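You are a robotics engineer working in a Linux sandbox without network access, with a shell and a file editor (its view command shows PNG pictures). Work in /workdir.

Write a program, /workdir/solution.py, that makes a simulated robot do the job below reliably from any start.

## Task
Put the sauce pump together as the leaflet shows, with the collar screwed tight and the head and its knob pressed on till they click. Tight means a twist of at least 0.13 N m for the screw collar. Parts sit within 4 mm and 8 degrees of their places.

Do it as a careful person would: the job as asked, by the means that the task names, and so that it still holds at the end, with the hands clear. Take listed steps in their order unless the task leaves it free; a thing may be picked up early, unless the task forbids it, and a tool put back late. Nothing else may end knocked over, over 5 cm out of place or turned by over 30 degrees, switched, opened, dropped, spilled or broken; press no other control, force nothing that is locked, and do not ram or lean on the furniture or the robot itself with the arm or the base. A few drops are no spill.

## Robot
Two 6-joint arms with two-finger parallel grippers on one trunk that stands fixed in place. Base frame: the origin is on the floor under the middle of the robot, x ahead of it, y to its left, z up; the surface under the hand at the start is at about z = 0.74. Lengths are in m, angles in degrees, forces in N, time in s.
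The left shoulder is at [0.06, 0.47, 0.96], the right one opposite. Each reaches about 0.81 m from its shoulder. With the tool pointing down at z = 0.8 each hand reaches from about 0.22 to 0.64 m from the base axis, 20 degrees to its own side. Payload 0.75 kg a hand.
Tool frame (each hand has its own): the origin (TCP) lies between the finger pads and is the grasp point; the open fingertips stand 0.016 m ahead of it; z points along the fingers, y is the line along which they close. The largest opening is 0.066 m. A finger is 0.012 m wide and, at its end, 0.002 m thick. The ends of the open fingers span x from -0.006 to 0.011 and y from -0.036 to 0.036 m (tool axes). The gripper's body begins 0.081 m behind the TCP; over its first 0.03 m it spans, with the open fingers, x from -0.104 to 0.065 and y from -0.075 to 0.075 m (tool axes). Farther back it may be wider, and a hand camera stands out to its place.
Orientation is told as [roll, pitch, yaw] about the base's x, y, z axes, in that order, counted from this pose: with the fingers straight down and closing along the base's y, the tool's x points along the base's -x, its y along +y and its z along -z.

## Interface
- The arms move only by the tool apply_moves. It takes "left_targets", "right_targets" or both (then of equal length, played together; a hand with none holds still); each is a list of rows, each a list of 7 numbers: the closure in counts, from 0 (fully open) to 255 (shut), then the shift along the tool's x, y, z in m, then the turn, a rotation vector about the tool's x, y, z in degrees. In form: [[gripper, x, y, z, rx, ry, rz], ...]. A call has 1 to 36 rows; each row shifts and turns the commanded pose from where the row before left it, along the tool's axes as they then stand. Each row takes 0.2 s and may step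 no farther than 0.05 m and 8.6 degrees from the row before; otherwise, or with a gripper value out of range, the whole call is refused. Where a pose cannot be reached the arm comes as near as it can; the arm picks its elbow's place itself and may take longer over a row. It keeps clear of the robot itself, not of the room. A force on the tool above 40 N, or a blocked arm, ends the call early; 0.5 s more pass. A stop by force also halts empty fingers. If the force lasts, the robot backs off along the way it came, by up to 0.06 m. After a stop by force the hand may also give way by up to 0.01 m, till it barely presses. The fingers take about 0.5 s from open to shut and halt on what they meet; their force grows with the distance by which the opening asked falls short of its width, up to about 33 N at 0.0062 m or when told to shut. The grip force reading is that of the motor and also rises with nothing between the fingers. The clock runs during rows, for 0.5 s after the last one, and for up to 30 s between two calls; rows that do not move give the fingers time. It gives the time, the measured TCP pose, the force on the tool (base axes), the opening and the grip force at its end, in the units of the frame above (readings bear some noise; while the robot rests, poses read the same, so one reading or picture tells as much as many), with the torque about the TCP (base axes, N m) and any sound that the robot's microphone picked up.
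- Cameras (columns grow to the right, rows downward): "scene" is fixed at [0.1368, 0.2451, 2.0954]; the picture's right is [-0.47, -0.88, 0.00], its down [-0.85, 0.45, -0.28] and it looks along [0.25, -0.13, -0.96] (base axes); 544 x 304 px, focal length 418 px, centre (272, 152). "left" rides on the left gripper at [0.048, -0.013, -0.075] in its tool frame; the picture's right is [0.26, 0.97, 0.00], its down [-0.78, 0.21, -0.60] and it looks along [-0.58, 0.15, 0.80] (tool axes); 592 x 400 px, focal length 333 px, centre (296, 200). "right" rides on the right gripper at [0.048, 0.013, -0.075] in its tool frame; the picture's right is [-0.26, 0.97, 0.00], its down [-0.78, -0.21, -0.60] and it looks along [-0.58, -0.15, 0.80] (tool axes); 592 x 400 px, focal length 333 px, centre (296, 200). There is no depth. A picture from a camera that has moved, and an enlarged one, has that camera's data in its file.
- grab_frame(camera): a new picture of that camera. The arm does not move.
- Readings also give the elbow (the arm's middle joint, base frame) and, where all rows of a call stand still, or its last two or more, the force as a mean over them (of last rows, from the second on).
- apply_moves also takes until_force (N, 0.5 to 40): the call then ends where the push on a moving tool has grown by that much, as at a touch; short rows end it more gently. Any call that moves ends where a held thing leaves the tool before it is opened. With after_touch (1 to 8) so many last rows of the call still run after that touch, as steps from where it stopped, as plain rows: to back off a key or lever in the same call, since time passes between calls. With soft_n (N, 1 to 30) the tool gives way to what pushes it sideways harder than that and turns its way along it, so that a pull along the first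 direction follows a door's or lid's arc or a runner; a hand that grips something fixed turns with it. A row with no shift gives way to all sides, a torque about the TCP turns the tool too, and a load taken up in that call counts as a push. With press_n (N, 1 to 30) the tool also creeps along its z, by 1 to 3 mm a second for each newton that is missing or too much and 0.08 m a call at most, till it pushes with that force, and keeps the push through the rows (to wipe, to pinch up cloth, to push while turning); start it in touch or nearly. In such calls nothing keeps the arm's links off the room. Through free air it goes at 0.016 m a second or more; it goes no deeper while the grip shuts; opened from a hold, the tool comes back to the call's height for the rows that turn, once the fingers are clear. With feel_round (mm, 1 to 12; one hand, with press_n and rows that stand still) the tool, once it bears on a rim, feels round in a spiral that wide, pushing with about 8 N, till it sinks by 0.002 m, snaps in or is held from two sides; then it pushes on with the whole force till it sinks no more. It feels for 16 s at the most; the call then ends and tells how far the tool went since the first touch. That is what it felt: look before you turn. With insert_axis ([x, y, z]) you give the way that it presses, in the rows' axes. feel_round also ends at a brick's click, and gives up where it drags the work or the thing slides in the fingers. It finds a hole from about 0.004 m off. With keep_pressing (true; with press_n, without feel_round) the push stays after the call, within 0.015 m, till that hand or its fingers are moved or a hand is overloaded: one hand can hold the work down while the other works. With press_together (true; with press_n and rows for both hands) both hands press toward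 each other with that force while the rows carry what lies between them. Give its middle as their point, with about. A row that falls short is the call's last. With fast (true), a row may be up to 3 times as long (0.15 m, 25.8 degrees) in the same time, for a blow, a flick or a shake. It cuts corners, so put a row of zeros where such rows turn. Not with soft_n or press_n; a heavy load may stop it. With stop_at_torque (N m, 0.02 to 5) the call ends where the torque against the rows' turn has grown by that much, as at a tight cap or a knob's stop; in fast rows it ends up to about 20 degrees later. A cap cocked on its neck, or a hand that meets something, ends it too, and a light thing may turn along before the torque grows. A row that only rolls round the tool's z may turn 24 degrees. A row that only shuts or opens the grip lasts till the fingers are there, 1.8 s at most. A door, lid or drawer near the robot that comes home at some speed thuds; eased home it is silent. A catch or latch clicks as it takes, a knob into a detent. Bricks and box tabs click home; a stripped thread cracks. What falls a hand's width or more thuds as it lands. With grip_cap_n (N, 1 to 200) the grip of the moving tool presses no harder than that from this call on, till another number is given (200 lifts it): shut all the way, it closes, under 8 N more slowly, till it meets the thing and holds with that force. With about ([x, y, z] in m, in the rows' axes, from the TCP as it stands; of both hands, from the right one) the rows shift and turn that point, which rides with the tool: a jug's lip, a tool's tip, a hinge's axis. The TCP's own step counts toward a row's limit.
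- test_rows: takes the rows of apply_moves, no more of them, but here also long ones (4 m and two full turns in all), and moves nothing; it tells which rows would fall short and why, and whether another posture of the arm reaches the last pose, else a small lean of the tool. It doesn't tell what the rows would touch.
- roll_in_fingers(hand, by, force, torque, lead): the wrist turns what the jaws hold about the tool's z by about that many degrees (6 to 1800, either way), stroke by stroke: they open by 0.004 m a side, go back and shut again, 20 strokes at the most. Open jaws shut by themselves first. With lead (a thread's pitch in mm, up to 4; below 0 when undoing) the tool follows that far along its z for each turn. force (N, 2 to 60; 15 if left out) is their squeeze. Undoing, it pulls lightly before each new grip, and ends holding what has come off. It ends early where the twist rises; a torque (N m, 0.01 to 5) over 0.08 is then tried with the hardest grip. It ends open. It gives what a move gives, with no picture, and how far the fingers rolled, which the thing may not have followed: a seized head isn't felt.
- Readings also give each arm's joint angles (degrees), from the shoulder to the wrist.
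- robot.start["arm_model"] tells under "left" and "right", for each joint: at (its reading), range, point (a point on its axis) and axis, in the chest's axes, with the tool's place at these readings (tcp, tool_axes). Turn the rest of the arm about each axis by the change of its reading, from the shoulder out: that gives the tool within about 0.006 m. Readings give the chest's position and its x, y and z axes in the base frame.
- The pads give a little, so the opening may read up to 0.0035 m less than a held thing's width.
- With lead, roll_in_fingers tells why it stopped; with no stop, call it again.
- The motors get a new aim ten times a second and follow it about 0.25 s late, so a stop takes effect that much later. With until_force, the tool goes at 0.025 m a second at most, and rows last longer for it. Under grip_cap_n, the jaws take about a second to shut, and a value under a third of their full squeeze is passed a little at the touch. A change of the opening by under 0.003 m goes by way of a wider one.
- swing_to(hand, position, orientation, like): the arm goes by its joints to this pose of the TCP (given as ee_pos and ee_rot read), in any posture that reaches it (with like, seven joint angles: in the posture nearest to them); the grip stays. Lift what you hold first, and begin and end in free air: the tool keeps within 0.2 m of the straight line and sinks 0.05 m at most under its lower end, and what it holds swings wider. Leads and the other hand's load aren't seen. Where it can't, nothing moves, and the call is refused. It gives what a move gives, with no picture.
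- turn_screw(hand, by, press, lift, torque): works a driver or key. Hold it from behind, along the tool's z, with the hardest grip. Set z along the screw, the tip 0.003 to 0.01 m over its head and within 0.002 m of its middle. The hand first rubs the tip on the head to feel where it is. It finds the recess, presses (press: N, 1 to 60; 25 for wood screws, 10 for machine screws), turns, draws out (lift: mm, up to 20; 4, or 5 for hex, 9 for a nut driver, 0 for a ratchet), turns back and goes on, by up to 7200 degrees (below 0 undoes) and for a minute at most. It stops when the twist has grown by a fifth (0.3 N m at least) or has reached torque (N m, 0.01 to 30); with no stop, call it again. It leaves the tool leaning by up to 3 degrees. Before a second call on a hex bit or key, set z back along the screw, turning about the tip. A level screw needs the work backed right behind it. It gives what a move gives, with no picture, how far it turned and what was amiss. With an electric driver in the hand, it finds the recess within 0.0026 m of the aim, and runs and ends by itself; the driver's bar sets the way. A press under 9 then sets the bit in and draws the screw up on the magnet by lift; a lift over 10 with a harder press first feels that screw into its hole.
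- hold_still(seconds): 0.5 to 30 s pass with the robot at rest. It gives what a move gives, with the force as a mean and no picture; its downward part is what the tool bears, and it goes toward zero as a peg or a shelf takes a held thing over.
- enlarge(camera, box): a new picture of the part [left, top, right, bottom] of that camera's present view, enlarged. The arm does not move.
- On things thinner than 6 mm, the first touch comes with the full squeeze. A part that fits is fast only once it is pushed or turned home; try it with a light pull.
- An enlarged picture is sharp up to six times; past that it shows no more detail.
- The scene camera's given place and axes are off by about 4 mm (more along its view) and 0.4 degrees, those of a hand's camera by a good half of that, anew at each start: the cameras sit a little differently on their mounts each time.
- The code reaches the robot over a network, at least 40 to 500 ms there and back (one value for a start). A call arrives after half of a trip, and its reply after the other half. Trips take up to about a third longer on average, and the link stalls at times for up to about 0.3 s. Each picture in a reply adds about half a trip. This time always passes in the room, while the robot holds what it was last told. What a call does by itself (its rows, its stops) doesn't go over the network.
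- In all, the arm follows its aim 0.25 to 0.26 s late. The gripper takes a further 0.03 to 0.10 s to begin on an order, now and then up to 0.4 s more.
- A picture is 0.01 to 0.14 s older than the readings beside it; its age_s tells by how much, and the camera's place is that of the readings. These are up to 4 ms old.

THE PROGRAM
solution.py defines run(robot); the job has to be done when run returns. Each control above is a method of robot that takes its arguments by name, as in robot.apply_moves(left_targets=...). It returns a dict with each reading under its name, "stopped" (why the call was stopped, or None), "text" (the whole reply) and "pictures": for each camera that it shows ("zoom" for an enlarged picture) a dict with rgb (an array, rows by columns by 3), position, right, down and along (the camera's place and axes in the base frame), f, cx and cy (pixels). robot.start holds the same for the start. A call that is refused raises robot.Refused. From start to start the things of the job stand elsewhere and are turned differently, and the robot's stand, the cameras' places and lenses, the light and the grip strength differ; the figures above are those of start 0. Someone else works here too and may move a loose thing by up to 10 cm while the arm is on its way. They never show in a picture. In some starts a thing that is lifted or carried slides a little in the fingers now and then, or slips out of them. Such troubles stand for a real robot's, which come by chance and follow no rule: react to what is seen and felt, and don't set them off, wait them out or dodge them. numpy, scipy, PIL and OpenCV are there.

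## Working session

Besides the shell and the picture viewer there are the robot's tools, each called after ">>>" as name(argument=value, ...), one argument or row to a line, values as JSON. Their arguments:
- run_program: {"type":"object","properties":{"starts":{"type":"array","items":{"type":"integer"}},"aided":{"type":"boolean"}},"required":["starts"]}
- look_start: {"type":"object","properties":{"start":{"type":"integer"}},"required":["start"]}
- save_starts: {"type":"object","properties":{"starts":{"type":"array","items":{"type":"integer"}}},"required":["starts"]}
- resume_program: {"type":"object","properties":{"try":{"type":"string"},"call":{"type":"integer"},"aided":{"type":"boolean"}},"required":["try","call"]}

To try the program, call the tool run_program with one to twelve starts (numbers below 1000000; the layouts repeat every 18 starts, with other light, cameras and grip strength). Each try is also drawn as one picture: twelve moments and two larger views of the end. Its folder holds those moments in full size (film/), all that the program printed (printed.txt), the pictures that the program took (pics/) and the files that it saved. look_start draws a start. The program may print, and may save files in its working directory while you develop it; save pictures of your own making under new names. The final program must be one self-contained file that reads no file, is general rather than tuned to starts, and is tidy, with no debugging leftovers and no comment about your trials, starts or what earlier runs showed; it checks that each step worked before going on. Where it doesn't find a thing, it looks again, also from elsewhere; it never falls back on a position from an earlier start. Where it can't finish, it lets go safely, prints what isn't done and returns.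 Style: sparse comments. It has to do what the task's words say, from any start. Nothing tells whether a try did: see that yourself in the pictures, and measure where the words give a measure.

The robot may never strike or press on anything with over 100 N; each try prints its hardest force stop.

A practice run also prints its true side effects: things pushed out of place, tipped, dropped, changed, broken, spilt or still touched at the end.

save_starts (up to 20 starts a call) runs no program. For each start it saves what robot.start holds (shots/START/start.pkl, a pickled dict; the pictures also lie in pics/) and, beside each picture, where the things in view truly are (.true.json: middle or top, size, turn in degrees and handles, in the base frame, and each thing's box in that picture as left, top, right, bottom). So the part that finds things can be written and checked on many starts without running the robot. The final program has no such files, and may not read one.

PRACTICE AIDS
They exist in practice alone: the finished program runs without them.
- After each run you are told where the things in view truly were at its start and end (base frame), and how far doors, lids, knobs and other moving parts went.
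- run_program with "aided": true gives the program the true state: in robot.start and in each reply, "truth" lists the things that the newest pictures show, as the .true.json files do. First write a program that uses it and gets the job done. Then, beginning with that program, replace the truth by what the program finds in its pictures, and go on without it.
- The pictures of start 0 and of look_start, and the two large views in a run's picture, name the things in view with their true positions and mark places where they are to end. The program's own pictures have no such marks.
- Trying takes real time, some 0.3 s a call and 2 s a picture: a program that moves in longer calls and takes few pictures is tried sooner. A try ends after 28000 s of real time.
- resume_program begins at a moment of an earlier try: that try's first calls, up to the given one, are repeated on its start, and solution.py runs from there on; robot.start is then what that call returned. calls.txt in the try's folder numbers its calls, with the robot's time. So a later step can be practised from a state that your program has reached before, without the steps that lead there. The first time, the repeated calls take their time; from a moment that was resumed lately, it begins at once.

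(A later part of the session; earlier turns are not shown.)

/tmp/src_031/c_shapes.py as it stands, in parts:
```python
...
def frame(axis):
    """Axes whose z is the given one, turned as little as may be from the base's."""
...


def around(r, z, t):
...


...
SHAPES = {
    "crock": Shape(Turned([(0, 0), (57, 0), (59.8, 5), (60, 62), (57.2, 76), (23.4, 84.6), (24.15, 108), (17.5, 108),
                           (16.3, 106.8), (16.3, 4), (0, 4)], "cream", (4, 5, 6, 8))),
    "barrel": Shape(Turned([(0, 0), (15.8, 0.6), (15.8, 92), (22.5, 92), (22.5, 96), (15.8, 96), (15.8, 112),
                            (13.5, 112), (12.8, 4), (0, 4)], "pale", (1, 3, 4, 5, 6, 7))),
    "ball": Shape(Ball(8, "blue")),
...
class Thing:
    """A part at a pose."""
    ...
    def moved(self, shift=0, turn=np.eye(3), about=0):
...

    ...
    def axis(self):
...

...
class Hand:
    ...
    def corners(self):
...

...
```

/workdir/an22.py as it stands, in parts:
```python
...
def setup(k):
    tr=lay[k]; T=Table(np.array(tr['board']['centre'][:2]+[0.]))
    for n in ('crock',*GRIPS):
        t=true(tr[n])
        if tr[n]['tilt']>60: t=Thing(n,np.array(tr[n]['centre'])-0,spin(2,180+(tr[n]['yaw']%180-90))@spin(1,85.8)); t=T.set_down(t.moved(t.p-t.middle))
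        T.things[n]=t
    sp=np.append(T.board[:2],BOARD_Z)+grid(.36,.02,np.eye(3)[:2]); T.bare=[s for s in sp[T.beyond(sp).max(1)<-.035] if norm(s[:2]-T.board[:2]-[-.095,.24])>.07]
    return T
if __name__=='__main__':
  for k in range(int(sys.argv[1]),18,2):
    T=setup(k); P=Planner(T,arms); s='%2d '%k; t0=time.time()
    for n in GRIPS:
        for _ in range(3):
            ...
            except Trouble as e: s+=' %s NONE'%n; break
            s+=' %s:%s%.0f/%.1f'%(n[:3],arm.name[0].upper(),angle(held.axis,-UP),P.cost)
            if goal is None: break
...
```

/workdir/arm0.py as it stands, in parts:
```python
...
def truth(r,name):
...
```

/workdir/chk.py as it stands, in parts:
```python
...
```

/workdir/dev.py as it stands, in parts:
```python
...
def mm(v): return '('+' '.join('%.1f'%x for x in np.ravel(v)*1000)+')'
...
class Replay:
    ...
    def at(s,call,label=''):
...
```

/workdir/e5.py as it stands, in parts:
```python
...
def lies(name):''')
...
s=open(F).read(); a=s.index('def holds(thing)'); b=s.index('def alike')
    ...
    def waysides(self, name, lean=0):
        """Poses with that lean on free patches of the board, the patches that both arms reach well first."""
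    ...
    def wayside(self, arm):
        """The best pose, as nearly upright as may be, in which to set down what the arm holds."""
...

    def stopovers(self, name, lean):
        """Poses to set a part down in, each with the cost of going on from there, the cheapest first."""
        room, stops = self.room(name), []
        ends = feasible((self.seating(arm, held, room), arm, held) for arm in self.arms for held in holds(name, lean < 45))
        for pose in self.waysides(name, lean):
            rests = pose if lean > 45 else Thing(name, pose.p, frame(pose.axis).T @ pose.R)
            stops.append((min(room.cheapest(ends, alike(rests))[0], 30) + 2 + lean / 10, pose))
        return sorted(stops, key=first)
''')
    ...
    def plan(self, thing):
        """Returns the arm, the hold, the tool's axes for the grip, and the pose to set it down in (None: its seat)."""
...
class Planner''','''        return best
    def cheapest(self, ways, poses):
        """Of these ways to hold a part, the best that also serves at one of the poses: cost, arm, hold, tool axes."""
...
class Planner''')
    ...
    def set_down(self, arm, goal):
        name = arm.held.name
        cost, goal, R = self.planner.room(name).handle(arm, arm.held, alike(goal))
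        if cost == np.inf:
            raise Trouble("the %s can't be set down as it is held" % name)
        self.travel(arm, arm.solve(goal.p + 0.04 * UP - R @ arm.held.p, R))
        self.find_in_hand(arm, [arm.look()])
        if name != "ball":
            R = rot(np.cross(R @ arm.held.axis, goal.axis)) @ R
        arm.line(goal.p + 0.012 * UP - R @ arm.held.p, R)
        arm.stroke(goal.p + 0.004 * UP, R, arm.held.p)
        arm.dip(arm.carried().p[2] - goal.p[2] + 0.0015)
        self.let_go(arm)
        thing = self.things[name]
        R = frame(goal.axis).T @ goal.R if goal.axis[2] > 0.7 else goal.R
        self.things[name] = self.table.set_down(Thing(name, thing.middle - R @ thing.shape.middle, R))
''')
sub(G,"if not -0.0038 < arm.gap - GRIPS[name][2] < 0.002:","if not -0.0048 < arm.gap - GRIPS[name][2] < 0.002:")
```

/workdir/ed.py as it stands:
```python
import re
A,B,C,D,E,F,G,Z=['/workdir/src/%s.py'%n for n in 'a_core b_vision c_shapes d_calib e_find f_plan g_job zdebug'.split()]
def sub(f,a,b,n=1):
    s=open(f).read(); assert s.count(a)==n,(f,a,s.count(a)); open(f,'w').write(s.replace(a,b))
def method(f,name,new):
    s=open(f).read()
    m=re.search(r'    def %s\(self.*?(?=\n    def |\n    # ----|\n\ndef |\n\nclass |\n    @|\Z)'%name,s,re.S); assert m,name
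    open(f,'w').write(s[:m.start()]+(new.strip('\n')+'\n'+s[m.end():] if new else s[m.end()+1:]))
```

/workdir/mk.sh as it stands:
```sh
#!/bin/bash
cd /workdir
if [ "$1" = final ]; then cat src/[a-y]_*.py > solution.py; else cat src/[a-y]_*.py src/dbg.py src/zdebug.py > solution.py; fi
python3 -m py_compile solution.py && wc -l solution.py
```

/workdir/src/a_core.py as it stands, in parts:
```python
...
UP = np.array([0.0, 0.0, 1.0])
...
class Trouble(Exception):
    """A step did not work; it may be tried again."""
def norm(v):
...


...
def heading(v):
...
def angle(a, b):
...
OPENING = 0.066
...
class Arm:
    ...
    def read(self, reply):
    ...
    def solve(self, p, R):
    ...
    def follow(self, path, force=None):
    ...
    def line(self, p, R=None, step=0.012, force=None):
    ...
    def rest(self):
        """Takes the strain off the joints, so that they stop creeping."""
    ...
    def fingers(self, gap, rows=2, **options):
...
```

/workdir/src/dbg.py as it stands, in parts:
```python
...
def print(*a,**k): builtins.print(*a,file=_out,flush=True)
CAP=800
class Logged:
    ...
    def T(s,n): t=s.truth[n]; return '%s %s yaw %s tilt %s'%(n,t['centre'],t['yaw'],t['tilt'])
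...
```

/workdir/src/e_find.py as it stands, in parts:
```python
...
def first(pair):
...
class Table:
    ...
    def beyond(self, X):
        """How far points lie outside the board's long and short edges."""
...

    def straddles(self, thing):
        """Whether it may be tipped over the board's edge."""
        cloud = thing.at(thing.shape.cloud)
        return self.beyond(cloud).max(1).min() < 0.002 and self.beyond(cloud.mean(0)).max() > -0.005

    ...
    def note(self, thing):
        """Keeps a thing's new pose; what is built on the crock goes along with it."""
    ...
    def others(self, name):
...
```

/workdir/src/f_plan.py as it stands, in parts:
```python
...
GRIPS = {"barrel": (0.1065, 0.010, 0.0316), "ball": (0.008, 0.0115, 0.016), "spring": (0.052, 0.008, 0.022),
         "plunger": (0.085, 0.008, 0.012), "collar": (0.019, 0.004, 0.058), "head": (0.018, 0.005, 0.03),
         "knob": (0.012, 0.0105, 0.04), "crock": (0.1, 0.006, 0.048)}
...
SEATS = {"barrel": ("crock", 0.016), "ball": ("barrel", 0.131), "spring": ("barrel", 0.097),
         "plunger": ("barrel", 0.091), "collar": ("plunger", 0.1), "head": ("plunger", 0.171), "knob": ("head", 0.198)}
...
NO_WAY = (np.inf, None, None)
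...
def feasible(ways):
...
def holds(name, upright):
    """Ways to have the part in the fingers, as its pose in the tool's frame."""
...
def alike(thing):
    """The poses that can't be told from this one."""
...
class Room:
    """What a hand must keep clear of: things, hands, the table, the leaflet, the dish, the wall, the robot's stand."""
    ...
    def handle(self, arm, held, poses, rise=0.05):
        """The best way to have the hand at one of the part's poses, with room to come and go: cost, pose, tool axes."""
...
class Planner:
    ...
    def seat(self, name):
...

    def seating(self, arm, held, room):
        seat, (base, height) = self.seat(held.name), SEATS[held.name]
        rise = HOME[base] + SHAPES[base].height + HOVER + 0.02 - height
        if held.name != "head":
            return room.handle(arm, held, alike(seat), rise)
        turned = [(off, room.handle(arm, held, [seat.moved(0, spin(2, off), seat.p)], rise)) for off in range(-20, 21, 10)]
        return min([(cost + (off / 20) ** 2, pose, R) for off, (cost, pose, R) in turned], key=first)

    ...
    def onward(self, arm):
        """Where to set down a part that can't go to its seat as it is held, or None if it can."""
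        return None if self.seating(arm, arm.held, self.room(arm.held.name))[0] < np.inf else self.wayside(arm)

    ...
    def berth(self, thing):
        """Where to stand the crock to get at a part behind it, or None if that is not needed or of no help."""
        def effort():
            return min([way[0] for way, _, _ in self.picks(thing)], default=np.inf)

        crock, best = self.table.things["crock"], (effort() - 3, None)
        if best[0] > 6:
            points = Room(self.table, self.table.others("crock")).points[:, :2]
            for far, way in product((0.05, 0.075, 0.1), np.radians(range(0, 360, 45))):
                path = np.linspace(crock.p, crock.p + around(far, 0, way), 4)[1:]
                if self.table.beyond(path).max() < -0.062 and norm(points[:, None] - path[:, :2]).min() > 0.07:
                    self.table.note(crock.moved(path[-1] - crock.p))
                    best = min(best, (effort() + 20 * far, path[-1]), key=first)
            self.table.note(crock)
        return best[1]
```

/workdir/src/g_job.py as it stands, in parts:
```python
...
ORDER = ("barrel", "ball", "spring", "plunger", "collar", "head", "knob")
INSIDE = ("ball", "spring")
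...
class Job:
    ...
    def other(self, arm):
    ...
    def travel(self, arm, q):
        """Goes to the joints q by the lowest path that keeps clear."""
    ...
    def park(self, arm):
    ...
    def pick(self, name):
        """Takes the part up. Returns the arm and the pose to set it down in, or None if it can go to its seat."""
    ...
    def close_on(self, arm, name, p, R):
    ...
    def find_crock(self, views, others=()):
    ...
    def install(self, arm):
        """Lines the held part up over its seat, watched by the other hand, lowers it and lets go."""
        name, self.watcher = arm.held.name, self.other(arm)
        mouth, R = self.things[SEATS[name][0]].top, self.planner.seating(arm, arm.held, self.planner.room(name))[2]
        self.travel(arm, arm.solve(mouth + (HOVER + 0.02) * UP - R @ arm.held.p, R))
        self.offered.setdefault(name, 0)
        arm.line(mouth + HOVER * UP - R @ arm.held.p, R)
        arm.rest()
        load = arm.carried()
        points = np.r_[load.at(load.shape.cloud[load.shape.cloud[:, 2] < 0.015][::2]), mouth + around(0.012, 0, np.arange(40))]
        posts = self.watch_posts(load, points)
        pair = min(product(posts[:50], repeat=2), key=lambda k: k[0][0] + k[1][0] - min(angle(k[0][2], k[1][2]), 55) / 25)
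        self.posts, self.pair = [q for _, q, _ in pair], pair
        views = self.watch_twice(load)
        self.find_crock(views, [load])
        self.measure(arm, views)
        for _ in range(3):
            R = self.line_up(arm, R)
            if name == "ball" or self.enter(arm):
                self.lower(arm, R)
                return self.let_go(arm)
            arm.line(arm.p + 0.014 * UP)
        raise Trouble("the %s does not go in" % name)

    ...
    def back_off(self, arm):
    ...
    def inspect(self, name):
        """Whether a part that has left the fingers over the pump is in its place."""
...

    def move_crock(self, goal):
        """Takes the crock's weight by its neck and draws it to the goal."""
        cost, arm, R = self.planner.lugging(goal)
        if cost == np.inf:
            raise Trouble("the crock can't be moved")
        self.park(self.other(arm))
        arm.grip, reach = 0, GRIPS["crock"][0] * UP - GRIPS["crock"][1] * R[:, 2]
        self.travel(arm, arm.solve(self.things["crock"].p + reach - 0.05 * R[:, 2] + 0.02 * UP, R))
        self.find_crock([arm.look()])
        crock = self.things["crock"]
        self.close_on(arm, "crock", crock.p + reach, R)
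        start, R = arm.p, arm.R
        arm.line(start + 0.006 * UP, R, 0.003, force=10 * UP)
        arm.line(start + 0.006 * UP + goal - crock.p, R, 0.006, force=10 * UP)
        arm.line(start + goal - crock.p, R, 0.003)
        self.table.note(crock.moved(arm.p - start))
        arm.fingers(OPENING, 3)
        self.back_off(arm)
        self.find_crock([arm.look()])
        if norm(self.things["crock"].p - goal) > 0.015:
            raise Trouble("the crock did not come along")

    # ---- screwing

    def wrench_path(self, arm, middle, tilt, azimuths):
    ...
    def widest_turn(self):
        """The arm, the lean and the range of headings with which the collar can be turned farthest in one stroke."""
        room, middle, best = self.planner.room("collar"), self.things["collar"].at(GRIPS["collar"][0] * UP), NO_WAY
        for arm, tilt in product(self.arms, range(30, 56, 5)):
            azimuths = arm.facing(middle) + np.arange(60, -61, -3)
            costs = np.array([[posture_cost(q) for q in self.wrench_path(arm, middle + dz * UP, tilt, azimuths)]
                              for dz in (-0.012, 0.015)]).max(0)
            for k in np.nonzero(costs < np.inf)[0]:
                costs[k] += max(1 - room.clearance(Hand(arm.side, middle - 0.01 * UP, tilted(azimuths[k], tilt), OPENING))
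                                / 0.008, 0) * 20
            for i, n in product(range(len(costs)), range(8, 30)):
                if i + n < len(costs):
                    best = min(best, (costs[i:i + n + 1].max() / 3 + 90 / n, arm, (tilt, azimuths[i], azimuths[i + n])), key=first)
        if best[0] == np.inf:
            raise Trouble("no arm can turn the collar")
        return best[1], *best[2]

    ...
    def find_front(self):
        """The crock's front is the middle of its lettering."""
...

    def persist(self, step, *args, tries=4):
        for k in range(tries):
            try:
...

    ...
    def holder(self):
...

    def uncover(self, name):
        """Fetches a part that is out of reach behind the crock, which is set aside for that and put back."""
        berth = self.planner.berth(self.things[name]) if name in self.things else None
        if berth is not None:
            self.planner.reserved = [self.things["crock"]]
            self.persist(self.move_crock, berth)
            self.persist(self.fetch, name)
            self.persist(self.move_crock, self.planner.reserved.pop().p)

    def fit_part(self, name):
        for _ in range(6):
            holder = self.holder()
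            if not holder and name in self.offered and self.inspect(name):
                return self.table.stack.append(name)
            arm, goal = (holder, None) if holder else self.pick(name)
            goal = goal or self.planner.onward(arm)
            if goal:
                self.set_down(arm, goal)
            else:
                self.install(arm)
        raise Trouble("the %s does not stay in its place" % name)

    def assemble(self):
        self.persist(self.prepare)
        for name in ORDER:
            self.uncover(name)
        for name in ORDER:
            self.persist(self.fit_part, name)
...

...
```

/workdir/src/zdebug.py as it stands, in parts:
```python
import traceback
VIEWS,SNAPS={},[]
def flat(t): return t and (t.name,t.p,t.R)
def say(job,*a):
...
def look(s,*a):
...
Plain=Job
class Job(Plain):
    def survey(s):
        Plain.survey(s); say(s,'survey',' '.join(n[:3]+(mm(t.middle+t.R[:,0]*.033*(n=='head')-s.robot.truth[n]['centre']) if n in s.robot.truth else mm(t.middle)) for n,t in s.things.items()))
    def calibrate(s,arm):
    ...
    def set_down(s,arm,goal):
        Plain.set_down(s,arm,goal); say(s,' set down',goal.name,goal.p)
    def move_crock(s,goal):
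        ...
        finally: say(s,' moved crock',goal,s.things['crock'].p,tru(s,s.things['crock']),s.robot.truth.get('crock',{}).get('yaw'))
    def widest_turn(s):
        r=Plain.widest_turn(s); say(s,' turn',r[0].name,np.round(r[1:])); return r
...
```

```bash
cd /workdir && cat > e6.py <<'EOF'
from ed import *
sub(E,'''    def straddles(self, thing):''','''    def settled(self, thing):
        """How a part that is let go in this pose comes to rest."""
        R = frame(thing.axis).T @ thing.R if thing.axis[2] > 0.7 else thing.R
        return self.set_down(Thing(thing.name, thing.middle - R @ thing.shape.middle, R))

    def straddles(self, thing):''')
sub(G,'''        thing = self.things[name]
        R = frame(goal.axis).T @ goal.R if goal.axis[2] > 0.7 else goal.R
        self.things[name] = self.table.set_down(Thing(name, thing.middle - R @ thing.shape.middle, R))
''','''        self.things[name] = self.table.settled(goal.moved(self.things[name].middle - goal.middle))
''')
method(F,'stopovers','''
    def stopovers(self, name, lean):
        """Poses to set a part down in, each with the cost of going on from there, the cheapest first."""
        room = self.room(name)
        ends = feasible((self.seating(arm, held, room), arm, held) for arm in self.arms for held in holds(name, lean < 45))
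        return sorted([(min(room.cheapest(ends, alike(self.table.settled(pose)))[0], 30) + 2 + lean / 10, pose)
                       for pose in self.waysides(name, lean)], key=first)
''')
EOF
python3 e6.py && ./mk.sh && sed -i "s/for n in ('crock',\*GRIPS)/for n in ('crock',*ORDER)/; s/for n in GRIPS:/for n in ORDER:/" an22.py && cat > an49.py <<'EOF'
exec(open('an22.py').read().split("if __name__")[0])
rng=np.random.default_rng(int(sys.argv[1]))
for it in range(int(sys.argv[2])):
  for n in sys.argv[3].split(','):
    k=rng.integers(18); T=setup(k); P=Planner(T,arms); t0=time.time()
    for m in ORDER[:ORDER.index(n)]:
        T.stack.append(m); T.things[m]=P.seat(m)
        if m in INSIDE: del T.things[m]
    c=T.things['crock'].p; ls=lies(n)[1:]
    while 1:
        lie=ls[rng.integers(len(ls))]; R=lie[rng.integers(len(lie))]; spot=c+around(rng.uniform(.085,.22),0,rng.uniform(1.2,5.08))
        t=T.set_down(Thing(n,spot-R@SHAPES[n].middle,R)); X=t.at(t.shape.corners[::5])
        if spot[0]>.3 and norm(Room(T,T.others(n)).points[:,None,:2]-X[:,:2]).min()>.005: break
    T.things[n]=t; s='%2d %s (%.2f %.2f) tilt %.0f hd %.0f:'%(k,n,*(spot-c)[:2],angle(t.axis,UP),heading(t.axis))
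    for _ in range(4):
        try: arm,held,R,goal=P.plan(T.things[n])
        except Trouble as e: s+=' NONE'; break
        s+=' %s%.0f/%.1f'%(arm.name[0].upper(),angle(held.axis,-UP),P.cost)
        if goal is None: break
        s+='>%.0f'%angle(goal.axis,UP); T.things[n]=T.settled(goal)
    print(s,'%.0fs'%(time.time()-t0),flush=True)
EOF
export OMP_NUM_THREADS=1 OPENBLAS_NUM_THREADS=1; (timeout 560 python3 an49.py 1 7 barrel,spring,plunger,collar,knob > /tmp/a.txt &  timeout 560 python3 an49.py 2 8 head,knob > /tmp/b.txt; wait); sort -k2,2 /tmp/a.txt /tmp/b.txt
```

```text
2125 solution.py
 0 barrel (-0.15 -0.01) tilt 86 hd 120: L72/3.5 2s
 8 barrel (-0.02 -0.20) tilt 86 hd -36: R65/4.9 1s
 8 barrel (-0.04 0.21) tilt 86 hd 180: L72/3.8 2s
 8 barrel (-0.05 -0.18) tilt 86 hd -60: R42/3.3 1s
12 barrel (-0.15 -0.10) tilt 86 hd -84: R65/5.6 1s
13 barrel (-0.13 0.04) tilt 86 hd 36: L58/5.6 2s
16 barrel (0.04 -0.14) tilt 86 hd 12: NONE 0s
 0 collar (-0.14 0.13) tilt 117 hd 108: L84/5.9 2s
 1 collar (0.01 0.12) tilt 180 hd -90: L144/19.4>90 L42/5.3 58s
 7 collar (0.01 -0.17) tilt 90 hd 156: R58/6.2 8s
 8 collar (-0.03 -0.20) tilt 180 hd -90: R132/16.8>90 R47/3.1 47s
 8 collar (-0.09 0.08) tilt 180 hd -90: R138/16.8>90 R47/2.9 58s
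13 collar (-0.10 0.09) tilt 117 hd 156: L84/5.4 2s
14 collar (-0.20 0.06) tilt 180 hd -90: L126/17.8>90 L42/3.2 53s
 1 head (-0.14 0.10) tilt 170 hd -24: NONE 25s
 8 head (-0.16 -0.13) tilt 90 hd -114: R82/2.7 0s
 9 head (-0.00 -0.15) tilt 90 hd 90: L82/13.7>28 L10/0.3 19s
10 head (-0.12 -0.07) tilt 170 hd 60: NONE 17s
12 head (-0.01 -0.15) tilt 90 hd 30: R98/19.7>90 R82/4.6 23s
15 head (-0.03 -0.16) tilt 90 hd -90: R82/12.5>28 R37/2.0 23s
15 head (-0.18 0.07) tilt 170 hd 24: NONE 35s
15 head (0.00 0.19) tilt 90 hd -54: L82/10.4>28 L32/1.7 25s
 2 knob (-0.10 0.04) tilt 180 hd -90: R132/15.2>90 R47/0.8 53s
 2 knob (-0.10 0.04) tilt 180 hd -90: R132/15.5>90 R47/0.8 56s
 3 knob (-0.16 0.06) tilt 180 hd -90: R132/15.9>90 R52/1.1 38s
 3 knob (-0.19 -0.09) tilt 180 hd -90: R132/15.7>90 R52/1.1 37s
 3 knob (0.04 -0.16) tilt 90 hd 108: R90/6.5 5s
 5 knob (-0.06 0.17) tilt 180 hd -90: L144/17.3>90 L58/3.1 51s
 6 knob (-0.04 0.10) tilt 180 hd -90: L144/17.7>90 L58/3.1 54s
 8 knob (-0.00 0.11) tilt 90 hd 180: L72/3.2 1s
 8 knob (-0.07 -0.05) tilt 90 hd -156: R65/2.3 2s
12 knob (0.04 -0.13) tilt 180 hd -90: R132/16.3>90 R58/1.6 38s
13 knob (-0.15 0.02) tilt 180 hd -90: R132/16.0>90 R47/0.8 43s
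15 knob (-0.01 0.18) tilt 180 hd -90: L144/17.5>90 L58/3.1 49s
15 knob (0.04 0.11) tilt 90 hd 108: L72/2.0 1s
16 knob (-0.05 0.13) tilt 90 hd -48: L84/3.8 1s
16 knob (-0.14 -0.13) tilt 180 hd -90: R144/15.2>90 R47/0.8 54s
 5 plunger (-0.05 0.21) tilt 94 hd -60: L90/4.8 0s
13 plunger (-0.07 0.18) tilt 94 hd -120: L52/3.9 1s
14 plunger (-0.18 -0.03) tilt 94 hd 24: L90/4.7 0s
15 plunger (-0.01 0.13) tilt 94 hd 96: L78/3.3 1s
15 plunger (0.03 0.20) tilt 94 hd 72: L58/3.4 1s
17 plunger (-0.01 0.15) tilt 94 hd 96: L78/3.4 1s
17 plunger (0.04 -0.10) tilt 94 hd -168: R78/4.6 0s
 1 spring (-0.06 -0.10) tilt 90 hd 108: L84/14.5 4s
 5 spring (-0.18 -0.03) tilt 90 hd 132: L72/3.0 1s
 6 spring (-0.16 0.11) tilt 90 hd 72: L58/2.7 1s
 8 spring (-0.16 0.09) tilt 90 hd 72: L78/2.6 1s
11 spring (-0.10 -0.06) tilt 90 hd 168: R52/3.2 2s
14 spring (-0.14 -0.03) tilt 90 hd 48: L90/4.4 1s
15 spring (-0.03 -0.10) tilt 90 hd 168: R47/2.8 1s
```

```bash
cd /workdir && cat > e7.py <<'EOF'
from ed import *
method(F,'room','''
    def room(self, name, snug=False):
        """The surroundings of a part that is handled; snug leaves out what the fingers come close to at its seat."""
        near = {"barrel", "collar", "head"} & set(self.table.stack) if snug else ()
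        return Room(self.table, [thing for thing in self.table.others(name) if thing.name not in near])
''')
sub(F,'''    def seating(self, arm, held, room):
        seat, (base, height) = self.seat(held.name), SEATS[held.name]
''','''    def seating(self, arm, held):
        seat, (base, height), room = self.seat(held.name), SEATS[held.name], self.room(held.name, True)
''')
sub(F,"self.seating(arm, arm.held, self.room(arm.held.name))[0]","self.seating(arm, arm.held)[0]")
sub(F,"self.seating(arm, held, room)","self.seating(arm, held)",2)
sub(G,"self.planner.seating(arm, arm.held, self.planner.room(name))[2]","self.planner.seating(arm, arm.held)[2]")
sub(G,'self.planner.room("collar"), self.things["collar"]','self.planner.room("collar", True), self.things["collar"]')
method(F,'lugging','''
    def lugging(self, name, goal):
        """The best way to draw the crock to the goal by that part, without turning it: cost, arm, tool axes."""
        crock, picks = self.table.things["crock"], self.picks(self.table.things[name])
        self.table.note(crock.moved(goal - crock.p))
        room = self.room(name)
        self.table.note(crock)
        return min([(cost + room.handle(arm, held, [pose.moved(goal - crock.p)])[0], arm, R)
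                    for (cost, pose, R), arm, held in picks], key=first, default=NO_WAY)
''')
sub(F,'''            points = Room(self.table, self.table.others("crock")).points[:, :2]
''','''            points = Room(self.table, [t for t in self.table.things.values() if t.name not in self.table.stack]).points
            near = min(norm((points - crock.p)[:, :2]).min(), 0.07)
''')
sub(F,"if self.table.beyond(path).max() < -0.062 and norm(points[:, None] - path[:, :2]).min() > 0.07:","if self.table.beyond(path).max() < -0.062 and norm((points[:, None] - path)[..., :2]).min() > max(near, 0.055):")
method(G,'move_crock','''
    def move_crock(self, goal):
        """Takes the crock's weight by its neck or its collar and draws it to the goal."""
        name = "collar" if "collar" in self.table.stack else "crock"
        cost, arm, R = self.planner.lugging(name, goal)
        if cost == np.inf:
            raise Trouble("the crock can't be moved")
        self.park(self.other(arm))
        arm.grip, reach = 0, GRIPS[name][0] * UP - GRIPS[name][1] * R[:, 2]
        self.travel(arm, arm.solve(self.things[name].p + reach - 0.05 * R[:, 2] + 0.02 * UP, R))
        self.find_crock([arm.look()])
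        crock = self.things["crock"]
        self.close_on(arm, name, self.things[name].p + reach, R)
        start, R = arm.p, arm.R
        arm.line(start + 0.006 * UP, R, 0.003, force=10 * UP)
        arm.line(start + 0.006 * UP + goal - crock.p, R, 0.006, force=10 * UP)
        arm.line(start + goal - crock.p, R, 0.003)
        self.table.note(crock.moved(arm.p - start))
        arm.fingers(OPENING, 3)
        self.back_off(arm)
        self.find_crock([arm.look()])
        if norm(self.things["crock"].p - goal) > 0.015:
            raise Trouble("the crock did not come along")
''')
method(G,'fetch','')
method(G,'uncover','''
    def uncover(self, name):
        """Fetches a part that is out of reach behind the crock, which is set aside for that and put back."""
        berth = self.planner.berth(self.things[name]) if name in self.things else None
        if berth is not None:
            self.planner.reserved = self.planner.reserved or [self.things["crock"]]
            self.move_crock(berth)
        if self.planner.reserved:
            arm, goal = (self.holder(), None) if self.holder() else self.pick(name)
            self.set_down(arm, goal or self.planner.wayside(arm))
            self.move_crock(self.planner.reserved[0].p)
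            self.planner.reserved = []
            if "collar" in self.table.stack:
                self.find_front()
''')
method(G,'fit_part','''
    def fit_part(self, name):
        for _ in range(7):
            if not self.holder() and name in self.offered and self.inspect(name):
                return self.table.stack.append(name)
            self.uncover(name)
            arm, goal = (self.holder(), None) if self.holder() else self.pick(name)
            goal = goal or self.planner.onward(arm)
            if goal:
                self.set_down(arm, goal)
            else:
                self.install(arm)
        raise Trouble("the %s does not stay in its place" % name)
''')
sub(G,"            self.uncover(name)\n        for name in ORDER:","            self.persist(self.uncover, name)\n        for name in ORDER:")
sub(G,"def persist(self, step, *args, tries=4):","def persist(self, step, *args, tries=6):")
sub(Z,"    def widest_turn(s):",'''    def install(s,arm):
        n=arm.held.name
        if n in STRESS:
            STRESS.remove(n); follow=arm.follow
            def dropping(path,force=None):
                del arm.follow
                k=max(int(len(path)*RNG.uniform(.35,.8)),1); follow(path[:k]); arm.grip=0; follow(path[k:k+3] or path[-1:]); say(s,'DROP',n,arm.p); arm.fingers(0,4); raise Trouble('dropped')
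            arm.follow=dropping
        Plain.install(s,arm)
    def widest_turn(s):''')
sub(Z,"VIEWS,SNAPS={},[]","VIEWS,SNAPS={},[]\nSTRESS=set('barrel spring plunger collar head knob'.split()); RNG=np.random.default_rng(); CAP=1300")
sub(Z,"(mm(t.middle+t.R[:,0]*.033*(n=='head')-s.robot.truth[n]['centre']) if n in s.robot.truth else mm(t.middle))","(mm(t.middle+t.R[:,0]*.033*(n=='head')-s.robot.truth[n]['centre'])+('T%.0f/%.0f'%(angle(t.axis,UP),s.robot.truth[n]['tilt']))*(max(angle(t.axis,UP),s.robot.truth[n]['tilt']*(n!='ball'))>9) if n in s.robot.truth else mm(t.middle))")
sub(Z,"say(s,' set down',goal.name,goal.p)","say(s,' set down',goal.name,goal.p,'lean %.0f'%angle(goal.axis,UP))")
EOF
python3 e7.py && ./mk.sh && python3 chk.py && export OMP_NUM_THREADS=1 && (python3 an22.py 0 > /tmp/a.txt & python3 an22.py 1 > /tmp/b.txt; wait; sort -n /tmp/a.txt /tmp/b.txt | cut -c1-200)
```

```text
2141 solution.py
undefined {'tries'}
unused {'_', '__getattr__'}
 0  bar:R42/2.4 bal:L27/1.2 spr:R32/0.1 plu:L27/0.8 col:L27/2.4 hea:R37/2.0 kno:L32/1.2 5s
 1  bar:L20/1.7 bal:L10/0.6 spr:L10/0.1 plu:L20/0.0 col:R10/3.8>(0.42 -0.01 0) col:L27/1.8 hea:R52/5.1 kno:R52/4.3 13s
 2  bar:L90/5.2 bal:L37/2.1 spr:L27/0.1 plu:L27/0.8 col:R32/2.3 hea:R32/2.7 kno:L32/0.6 6s
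 3  bar:L37/2.8 bal:L32/1.8 spr:L37/2.1 plu:L37/1.2 col:R42/3.8 hea:R52/17.4>(0.46 -0.07 119) hea:R42/4.8 kno:R47/2.1 14s
 4  bar:L20/1.7 bal:L27/1.3 spr:L10/0.3 plu:L20/0.0 col:L27/1.8 hea:L27/3.3 kno:R52/3.3 9s
 5  bar:L32/3.1 bal:L27/1.8 spr:R32/0.9 plu:L27/0.8 col:L32/2.4 hea:R37/2.7 kno:R37/1.9 7s
 6  bar:L32/3.0 bal:L27/1.0 spr:R32/0.5 plu:L27/0.8 col:R32/3.4 hea:L27/1.7 kno:R37/1.0 7s
 7  bar:L20/1.7 bal:L10/0.0 spr:L37/4.5 plu:L20/0.0 col:R10/4.2>(0.44 -0.07 0) col:L32/2.2 hea:L20/0.4 kno:L20/1.2 16s
 8  bar:L37/1.9 bal:L27/1.5 spr:L27/0.1 plu:L27/0.8 col:R32/2.6 hea:R10/4.9>(0.42 -0.19 90) hea:R37/2.4 kno:R47/5.8 30s
 9  bar:L90/4.7 bal:L10/0.0 spr:L10/0.1 plu:L10/0.0 col:L37/5.0 hea:L37/2.8 kno:R27/2.6>(0.42 0.05 0) kno:L10/0.0 11s
10  bar:L78/4.6 bal:L32/1.9 spr:R42/1.2 plu:L37/1.2 col:R42/3.4 hea:R10/5.2>(0.46 -0.13 119) hea:R42/2.5 kno:L42/1.6 20s
11  bar:L32/2.1 bal:L27/1.4 spr:L27/1.5 plu:L27/0.8 col:R32/2.6 hea:R37/2.2 kno:R32/1.9 9s
12  bar:L20/1.8 bal:L10/0.8 spr:L20/0.0 plu:L20/0.0 col:R27/4.7>(0.42 -0.01 0) col:L27/1.8 hea:R10/4.4>(0.42 -0.07 119) hea:L32/0.8 knob NONE 32s
13  bar:L32/2.9 bal:L27/1.5 spr:L27/0.4 plu:L27/0.8 col:L32/2.7 hea:R37/2.0 kno:R32/0.9 8s
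14  bar:L32/3.4 bal:L27/0.7 spr:L27/1.0 plu:L27/0.8 col:R32/3.6 hea:R37/2.3 kno:R32/1.5 9s
15  bar:R37/1.8 bal:L27/1.2 spr:L27/0.7 plu:L27/0.8 col:R32/2.7 hea:R42/4.3 kno:R37/2.0 7s
16  bar:L32/2.8 bal:L27/1.1 spr:L27/0.9 plu:L27/0.8 col:R32/2.4 hea:R20/5.3>(0.48 -0.17 119) hea:R37/2.1 kno:R37/1.9 28s
17  bar:R42/2.5 bal:R27/0.9 spr:L27/1.0 plu:L27/0.8 col:R32/2.2 hea:R10/4.9>(0.42 -0.19 90) hea:R37/2.4 kno:R37/1.7 30s
```

>>> run_program(
  starts=[1,5,11,13],
  aided=true,
)

```text
start 1: the program ran to its end; ended at 5 s after 14 calls; force stops 0; side effects: none; picture: runs/037_start1/film.png
truly, at the start (base frame, m): pump barrel middle [0.64, 0.273, 0.806], turned 2.0 degrees; valve ball middle [0.406, 0.333, 0.758], turned 142.0 degrees; pump spring middle [0.478, 0.248, 0.78], turned 99.0 degrees; pump plunger middle [0.535, 0.35, 0.8], turned -90.0 degrees; screw collar middle [0.398, -0.173, 0.771], turned -141.0 degrees; pump head middle [0.541, -0.19, 0.768], turned -19.0 degrees; push knob middle [0.586, -0.058, 0.76], turned -31.0 degrees; sauce crock middle [0.505, 0.11, 0.804], turned -90.0 degrees; green prep board middle [0.535, 0.11, 0.749], turned -90.0 degrees
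truly, at the end (base frame, m): pump barrel middle [0.64, 0.273, 0.806], turned 2.0 degrees; valve ball middle [0.406, 0.333, 0.758], turned 142.0 degrees; pump spring middle [0.478, 0.248, 0.78], turned 99.0 degrees; pump plunger middle [0.535, 0.35, 0.8], turned -90.0 degrees; screw collar middle [0.398, -0.173, 0.771], turned -141.0 degrees; pump head middle [0.541, -0.19, 0.768], turned -19.0 degrees; push knob middle [0.586, -0.058, 0.76], turned -31.0 degrees; yellow drumette middle [0.47, -0.399, 0.759], turned -2.0 degrees; red drumette middle [0.47, -0.462, 0.758], turned 176.0 degrees; oblong dish middle [0.47, -0.4, 0.746], turned 180.0 degrees; brown drumette middle [0.47, -0.338, 0.758], turned -176.0 degrees; dip tub middle [0.51, -0.6, 0.756], turned -90.0 degrees

start 5: the program ran to its end; ended at 8 s after 11 calls; force stops 0; side effects: none; picture: runs/037_start5/film.png
truly, at the start (base frame, m): pump barrel middle [0.411, 0.307, 0.806], turned 78.0 degrees; valve ball middle [0.376, 0.215, 0.758], turned 99.0 degrees; pump spring middle [0.466, -0.105, 0.78], turned 87.0 degrees; pump plunger middle [0.535, 0.25, 0.8], turned -90.0 degrees; screw collar middle [0.378, 0.007, 0.771], turned 119.0 degrees; pump head middle [0.411, -0.307, 0.768], turned 15.0 degrees; push knob middle [0.505, -0.319, 0.76], turned -109.0 degrees; sauce crock middle [0.505, 0.01, 0.804], turned -90.0 degrees; brown drumette middle [0.47, -0.438, 0.758], turned -176.0 degrees; green prep board middle [0.535, 0.01, 0.749], turned -90.0 degrees; yellow drumette middle [0.47, -0.499, 0.759], turned -2.0 degrees; oblong dish middle [0.47, -0.5, 0.746], turned 180.0 degrees
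truly, at the end (base frame, m): pump barrel middle [0.411, 0.307, 0.806], turned 78.0 degrees; valve ball middle [0.376, 0.215, 0.758], turned 99.0 degrees; pump spring middle [0.466, -0.105, 0.78], turned 87.0 degrees; pump plunger middle [0.535, 0.25, 0.8], turned -90.0 degrees; screw collar middle [0.378, 0.007, 0.771], turned 119.0 degrees; pump head middle [0.411, -0.307, 0.768], turned 15.0 degrees; push knob middle [0.505, -0.319, 0.76], turned -109.0 degrees; yellow drumette middle [0.47, -0.499, 0.759], turned -2.0 degrees; brown drumette middle [0.47, -0.438, 0.758], turned -176.0 degrees; oblong dish middle [0.47, -0.5, 0.746], turned 180.0 degrees; red drumette middle [0.47, -0.562, 0.758], turned 176.0 degrees; dip tub middle [0.51, -0.7, 0.756], turned -90.0 degrees

start 11: the program ran to its end; ended at 5 s after 11 calls; force stops 0; side effects: none; picture: runs/037_start11/film.png
truly, at the start (base frame, m): pump barrel middle [0.611, 0.293, 0.806], turned -165.0 degrees; valve ball middle [0.557, 0.193, 0.758], turned -50.0 degrees; pump spring middle [0.346, 0.195, 0.77], turned -95.0 degrees; pump plunger middle [0.535, 0.25, 0.8], turned -90.0 degrees; screw collar middle [0.567, -0.241, 0.771], turned -22.0 degrees; pump head middle [0.414, -0.115, 0.768], turned -161.0 degrees; push knob middle [0.402, 0.039, 0.76], turned 18.0 degrees; sauce crock middle [0.505, 0.01, 0.804], turned -90.0 degrees; green prep board middle [0.535, 0.01, 0.749], turned -90.0 degrees
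truly, at the end (base frame, m): pump barrel middle [0.611, 0.293, 0.806], turned -165.0 degrees; valve ball middle [0.557, 0.193, 0.758], turned -50.0 degrees; pump spring middle [0.346, 0.195, 0.77], turned -95.0 degrees; pump plunger middle [0.535, 0.25, 0.8], turned -90.0 degrees; screw collar middle [0.567, -0.241, 0.771], turned -22.0 degrees; pump head middle [0.414, -0.115, 0.768], turned -161.0 degrees; push knob middle [0.402, 0.039, 0.76], turned 18.0 degrees; yellow drumette middle [0.47, -0.499, 0.759], turned -2.0 degrees; brown drumette middle [0.47, -0.438, 0.758], turned -176.0 degrees; oblong dish middle [0.47, -0.5, 0.746], turned -180.0 degrees; red drumette middle [0.47, -0.562, 0.758], turned 176.0 degrees; dip tub middle [0.51, -0.7, 0.756], turned -90.0 degrees

start 13: the program ran to its end; ended at 7 s after 12 calls; force stops 0; side effects: none; picture: runs/037_start13/film.png
truly, at the start (base frame, m): pump barrel middle [0.392, 0.192, 0.806], turned 83.0 degrees; valve ball middle [0.474, 0.284, 0.758], turned -37.0 degrees; pump spring middle [0.602, 0.302, 0.78], turned 38.0 degrees; pump plunger middle [0.535, 0.25, 0.8], turned -90.0 degrees; screw collar middle [0.477, 0.17, 0.771], turned 40.0 degrees; pump head middle [0.389, -0.045, 0.768], turned -141.0 degrees; push knob middle [0.562, -0.093, 0.76], turned 143.0 degrees; sauce crock middle [0.505, 0.01, 0.804], turned -90.0 degrees; green prep board middle [0.535, 0.01, 0.749], turned -90.0 degrees
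truly, at the end (base frame, m): pump barrel middle [0.392, 0.192, 0.806], turned 83.0 degrees; valve ball middle [0.474, 0.284, 0.758], turned -37.0 degrees; pump spring middle [0.602, 0.302, 0.78], turned 38.0 degrees; pump plunger middle [0.535, 0.25, 0.8], turned -90.0 degrees; screw collar middle [0.477, 0.17, 0.771], turned 40.0 degrees; pump head middle [0.389, -0.045, 0.768], turned -141.0 degrees; push knob middle [0.562, -0.093, 0.76], turned 143.0 degrees; yellow drumette middle [0.47, -0.499, 0.759], turned -2.0 degrees; brown drumette middle [0.47, -0.438, 0.758], turned -176.0 degrees; oblong dish middle [0.47, -0.5, 0.746], turned -180.0 degrees; red drumette middle [0.47, -0.562, 0.758], turned 176.0 degrees; dip tub middle [0.51, -0.7, 0.756], turned -90.0 degrees
```

```bash
cd /workdir && tail -9 runs/037_start1/dbg.txt | cut -c1-200
```

```text
  File "solution.py", line 2077, in survey
    Plain.survey(s); say(s,'survey',' '.join(n[:3]+(mm(t.middle+t.R[:,0]*.033*(n=='head')-s.robot.truth[n]['centre'])+('T%.0f/%.0f'%(angle(t.axis,UP),s.robot.truth[n]['tilt']))*(max(angle(t.axis,UP),s
                                    ~~~~~~~~^^^^^^^^^^^^^^^^^^^^^^^^^^^^^^^^^^^^^^^^^^^^^^^^^^^^^^^^^^^^^^^^^^^^^^^^^^^^^^^^^^^^^^^^^^^^^^^^^^^^^^^^^^^^^^^^^^^^^^^^^^^^^^^^^^^^^^^^^^^^^^^^^^^^^^^^^^^^
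  File "solution.py", line 2077, in <genexpr>
    Plain.survey(s); say(s,'survey',' '.join(n[:3]+(mm(t.middle+t.R[:,0]*.033*(n=='head')-s.robot.truth[n]['centre'])+('T%.0f/%.0f'%(angle(t.axis,UP),s.robot.truth[n]['tilt']))*(max(angle(t.axis,UP),s
                                                                                                                      ~~~~~~~~~~~~~~~~~~~~~~~~~~~~~~~~~~~~~~~~~~~~~~~~~~~~~~~~~~^^~~~~~~~~~~~~~~~~~~~~~~
TypeError: can't multiply sequence by non-int of type 'numpy.bool'

END calls 14 pics 12 real 53 cpu 22
```

```bash
cd /workdir && python3 - <<'EOF'
from ed import *
sub(Z,"*(max(angle(t.axis,UP),s.robot.truth[n]['tilt']*(n!='ball'))>9)","*bool(max(angle(t.axis,UP),s.robot.truth[n]['tilt']*(n!='ball'))>9)")
EOF
./mk.sh
```

```text
2141 solution.py
```

>>> run_program(
  starts=[1,5,11,13],
  aided=true,
)

```text
start 1: the program ran to its end; ended at 167 s after 118 calls; force stops 0; side effects: none; picture: runs/038_start1/film.png
truly, at the start (base frame, m): pump barrel middle [0.64, 0.273, 0.806], turned 2.0 degrees; valve ball middle [0.406, 0.333, 0.758], turned 142.0 degrees; pump spring middle [0.478, 0.248, 0.78], turned 99.0 degrees; pump plunger middle [0.535, 0.35, 0.8], turned -90.0 degrees; screw collar middle [0.398, -0.173, 0.771], turned -141.0 degrees; pump head middle [0.541, -0.19, 0.768], turned -19.0 degrees; push knob middle [0.586, -0.058, 0.76], turned -31.0 degrees; sauce crock middle [0.505, 0.11, 0.804], turned -90.0 degrees; green prep board middle [0.535, 0.11, 0.749], turned -90.0 degrees
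truly, at the end (base frame, m): pump barrel middle [0.627, 0.128, 0.77], turned 45.0 degrees; valve ball middle [0.406, 0.333, 0.758], turned 142.0 degrees; pump spring middle [0.478, 0.248, 0.78], turned 99.0 degrees; pump plunger middle [0.535, 0.35, 0.8], turned -90.0 degrees; screw collar middle [0.398, -0.173, 0.771], turned -141.0 degrees; pump head middle [0.541, -0.19, 0.768], turned -19.0 degrees; push knob middle [0.586, -0.058, 0.76], turned -31.0 degrees; yellow drumette middle [0.47, -0.399, 0.759], turned -2.0 degrees; red drumette middle [0.47, -0.462, 0.758], turned 176.0 degrees; oblong dish middle [0.47, -0.4, 0.746], turned 180.0 degrees; brown drumette middle [0.47, -0.338, 0.758], turned -176.0 degrees; dip tub middle [0.51, -0.6, 0.756], turned -90.0 degrees

start 5: the program ran to its end; ended at 185 s after 101 calls; force stops 0; side effects: none; picture: runs/038_start5/film.png
truly, at the start (base frame, m): pump barrel middle [0.411, 0.307, 0.806], turned 78.0 degrees; valve ball middle [0.376, 0.215, 0.758], turned 99.0 degrees; pump spring middle [0.466, -0.105, 0.78], turned 87.0 degrees; pump plunger middle [0.535, 0.25, 0.8], turned -90.0 degrees; screw collar middle [0.378, 0.007, 0.771], turned 119.0 degrees; pump head middle [0.411, -0.307, 0.768], turned 15.0 degrees; push knob middle [0.505, -0.319, 0.76], turned -109.0 degrees; sauce crock middle [0.505, 0.01, 0.804], turned -90.0 degrees; brown drumette middle [0.47, -0.438, 0.758], turned -176.0 degrees; green prep board middle [0.535, 0.01, 0.749], turned -90.0 degrees; yellow drumette middle [0.47, -0.499, 0.759], turned -2.0 degrees; oblong dish middle [0.47, -0.5, 0.746], turned 180.0 degrees
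truly, at the end (base frame, m): pump barrel middle [0.526, 0.152, 0.77], turned 47.0 degrees; valve ball middle [0.376, 0.215, 0.758], turned 99.0 degrees; pump spring middle [0.466, -0.105, 0.78], turned 87.0 degrees; pump plunger middle [0.535, 0.25, 0.8], turned -90.0 degrees; screw collar middle [0.378, 0.007, 0.771], turned 119.0 degrees; pump head middle [0.411, -0.307, 0.768], turned 15.0 degrees; push knob middle [0.505, -0.319, 0.76], turned -109.0 degrees; yellow drumette middle [0.47, -0.499, 0.759], turned -2.0 degrees; brown drumette middle [0.47, -0.438, 0.758], turned -176.0 degrees; oblong dish middle [0.47, -0.5, 0.746], turned 180.0 degrees; red drumette middle [0.47, -0.562, 0.758], turned 176.0 degrees; dip tub middle [0.51, -0.7, 0.756], turned -90.0 degrees

start 11: the program ran to its end; ended at 1379 s after 677 calls; force stops 0; side effects: none; picture: runs/038_start11/film.png
truly, at the start (base frame, m): pump barrel middle [0.611, 0.293, 0.806], turned -165.0 degrees; valve ball middle [0.557, 0.193, 0.758], turned -50.0 degrees; pump spring middle [0.346, 0.195, 0.77], turned -95.0 degrees; pump plunger middle [0.535, 0.25, 0.8], turned -90.0 degrees; screw collar middle [0.567, -0.241, 0.771], turned -22.0 degrees; pump head middle [0.414, -0.115, 0.768], turned -161.0 degrees; push knob middle [0.402, 0.039, 0.76], turned 18.0 degrees; sauce crock middle [0.505, 0.01, 0.804], turned -90.0 degrees; green prep board middle [0.535, 0.01, 0.749], turned -90.0 degrees
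truly, at the end (base frame, m): pump barrel middle [0.502, 0.013, 0.822], turned 173.0 degrees; pump plunger middle [0.502, 0.012, 0.888], turned -174.0 degrees; screw collar middle [0.502, 0.012, 0.862], turned -96.0 degrees; pump head middle [0.469, 0.017, 0.94], turned -99.0 degrees; push knob middle [0.502, 0.012, 0.958], turned 29.0 degrees; yellow drumette middle [0.47, -0.499, 0.759], turned -2.0 degrees; brown drumette middle [0.47, -0.438, 0.758], turned -176.0 degrees; oblong dish middle [0.47, -0.5, 0.746], turned -180.0 degrees; red drumette middle [0.47, -0.562, 0.758], turned 176.0 degrees

start 13: the program ran to its end; ended at 514 s after 267 calls; force stops 0; side effects: none; picture: runs/038_start13/film.png
truly, at the start (base frame, m): pump barrel middle [0.392, 0.192, 0.806], turned 83.0 degrees; valve ball middle [0.474, 0.284, 0.758], turned -37.0 degrees; pump spring middle [0.602, 0.302, 0.78], turned 38.0 degrees; pump plunger middle [0.535, 0.25, 0.8], turned -90.0 degrees; screw collar middle [0.477, 0.17, 0.771], turned 40.0 degrees; pump head middle [0.389, -0.045, 0.768], turned -141.0 degrees; push knob middle [0.562, -0.093, 0.76], turned 143.0 degrees; sauce crock middle [0.505, 0.01, 0.804], turned -90.0 degrees; green prep board middle [0.535, 0.01, 0.749], turned -90.0 degrees
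truly, at the end (base frame, m): pump barrel middle [0.504, 0.011, 0.822], turned -120.0 degrees; pump spring middle [0.504, 0.012, 0.808], turned 7.0 degrees; pump plunger middle [0.593, 0.032, 0.76], turned -134.0 degrees; screw collar middle [0.477, 0.172, 0.771], turned 37.0 degrees; pump head middle [0.389, -0.045, 0.768], turned -141.0 degrees; push knob middle [0.562, -0.093, 0.76], turned 143.0 degrees; yellow drumette middle [0.47, -0.499, 0.759], turned -2.0 degrees; brown drumette middle [0.47, -0.438, 0.758], turned -176.0 degrees; oblong dish middle [0.47, -0.5, 0.746], turned -180.0 degrees; red drumette middle [0.47, -0.562, 0.758], turned 176.0 degrees; dip tub middle [0.51, -0.7, 0.756], turned -90.0 degrees
```

```bash
cd /workdir; cat > rep2.sh <<'EOF'
#!/bin/bash
for d in runs/$1; do echo == $d; grep "trouble\|not done\|False\|None\|set down\|REFUSED\|DROP\| grasp\| sight\|survey\|LACK\|moved crock\|Error\|END" $d/dbg.txt | awk '/survey/{s=$1" survey"; for(i=1;i<=NF;i++) if($i~/T[0-9]/) s=s" "$(i-2)" "$(i-1)" "$i; print s; next}{print}' | uniq | cut -c1-150; done
EOF
chmod +x rep2.sh; ./rep2.sh "038_start[15]" | uniq -f1;  ./rep2.sh "038_start13"| uniq -f1
```

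```text
== runs/038_start1
[14 survey
[46 p27]  sight barrel left 1 0.64 err(7.6 -5.8 0.1) tilt 1/0
[48 p28]  sight barrel left 2 0.58 err(8.0 -5.9 0.3) tilt 0/0
[53 p28]  grasp barrel tilt 20 cost 1.7 gap 30.2 [17. 43. 53.  4. 65. -2.]
[55 p28] DROP barrel [0.5284 0.1272 1.0439]
trouble: dropped
[70 survey bar(8.6 -6.4 -2.1)T86/86
trouble: no way to grip the barrel
[82 survey bar(8.6 -6.4 -2.1)T86/86
trouble: no way to grip the barrel
[94 survey bar(8.6 -6.4 -2.1)T86/86
trouble: no way to grip the barrel
[106 survey bar(8.6 -6.4 -2.1)T86/86
trouble: no way to grip the barrel
[118 survey bar(8.6 -6.4 -2.1)T86/86
trouble: no way to grip the barrel
not done: no way to grip the barrel
END calls 118 pics 88 real 322 cpu 89
== runs/038_start5
[11 survey
[43 p24]  sight barrel left 1 0.85 err(4.2 2.4 0.2) tilt 1/0
[45 p25]  sight barrel left 2 0.85 err(4.8 1.8 -0.3) tilt 0/0
[51 p25]  grasp barrel tilt 32 cost 3.2 gap 30.5 [ 39.   2. 124. -40.  42.  84.]
[53 p25] DROP barrel [0.4926 0.1458 1.0351]
trouble: dropped
[65 survey bar(5.5 3.3 -0.1)T86/86
trouble: no way to grip the barrel
[74 survey bar(5.5 3.3 -0.1)T86/86
trouble: no way to grip the barrel
[83 survey bar(5.5 3.3 -0.1)T86/86
trouble: no way to grip the barrel
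[92 survey bar(5.5 3.3 -0.1)T86/86
trouble: no way to grip the barrel
[101 survey bar(5.5 3.3 -0.1)T86/86
trouble: no way to grip the barrel
not done: no way to grip the barrel
END calls 101 pics 70 real 320 cpu 83
== runs/038_start13
[12 survey
[44 p25]  sight barrel left 1 0.84 err(2.5 7.1 0.2) tilt 0/0
[46 p26]  sight barrel left 2 0.82 err(3.0 6.8 0.4) tilt 0/0
[52 p26]  grasp barrel tilt 32 cost 3.0 gap 29.5 [ 31.   9. 115.  32.  41. -77.]
[54 p26] DROP barrel [0.5016 0.0289 1.0235]
trouble: dropped
[67 survey bar(3.6 7.1 -4.5)T93/93
[69 p37]  sight barrel left 1 0.84 err(2.9 7.0 -0.8) tilt 92/93
[71 p38]  sight barrel left 2 0.84 err(3.0 6.9 -0.6) tilt 92/93
[75 p38]  grasp barrel tilt 78 cost 4.3 gap 30.6 [ 64.  30.  96. -14.  42.  37.]
[110 p46]  sight ball left 1 0.90 err(3.7 7.2 -0.3) tilt 0/0
[112 p47]  sight ball left 2 0.88 err(3.5 6.4 -1.2) tilt 0/0
[117 p47]  grasp ball tilt 27 cost 1.5 gap 14.2 [ 15.  27. 107.  33.  41. -95.]
[141 p55]  sight spring left 1 0.74 err(0.2 8.6 1.4) tilt 0/0
[143 p56]  sight spring left 2 0.75 err(1.2 8.8 2.4) tilt 1/0
[148 p56]  grasp spring tilt 26 cost 0.5 gap 0.0 [ 15.  33.  85.  14.  39. -40.]
[151 p56] DROP spring [0.5045 0.0221 0.9742]
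trouble: dropped
[164 survey
[166 p67]  sight spring left 1 0.77 err(0.7 8.2 1.3) tilt 0/0
[168 p68]  sight spring left 2 0.78 err(1.8 8.0 2.1) tilt 1/0
[175 p68]  grasp spring tilt 27 cost 0.6 gap 21.3 [ 15.  32.  86.  14.  38. -39.]
[205 p76]  sight plunger left 1 0.92 err(3.4 7.3 -0.4) tilt 0/0
[207 p77]  sight plunger left 2 0.92 err(3.3 7.0 -0.3) tilt 0/0
[212 p77]  grasp plunger tilt 32 cost 0.8 gap 10.8 [ 19.  25.  95.  28.  40. -66.]
[214 p77] DROP plunger [0.5134 0.0434 1.0297]
trouble: dropped
[227 survey plu(3.4 6.4 -1.0)T94/94
trouble: no way to grip the plunger
[237 survey plu(3.4 6.4 -1.0)T94/94
trouble: no way to grip the plunger
[247 survey plu(3.4 6.4 -1.0)T94/94
trouble: no way to grip the plunger
[257 survey plu(3.4 6.4 -1.0)T94/94
trouble: no way to grip the plunger
[267 survey plu(3.4 6.4 -1.0)T94/94
trouble: no way to grip the plunger
not done: no way to grip the plunger
END calls 267 pics 127 real 736 cpu 147
```

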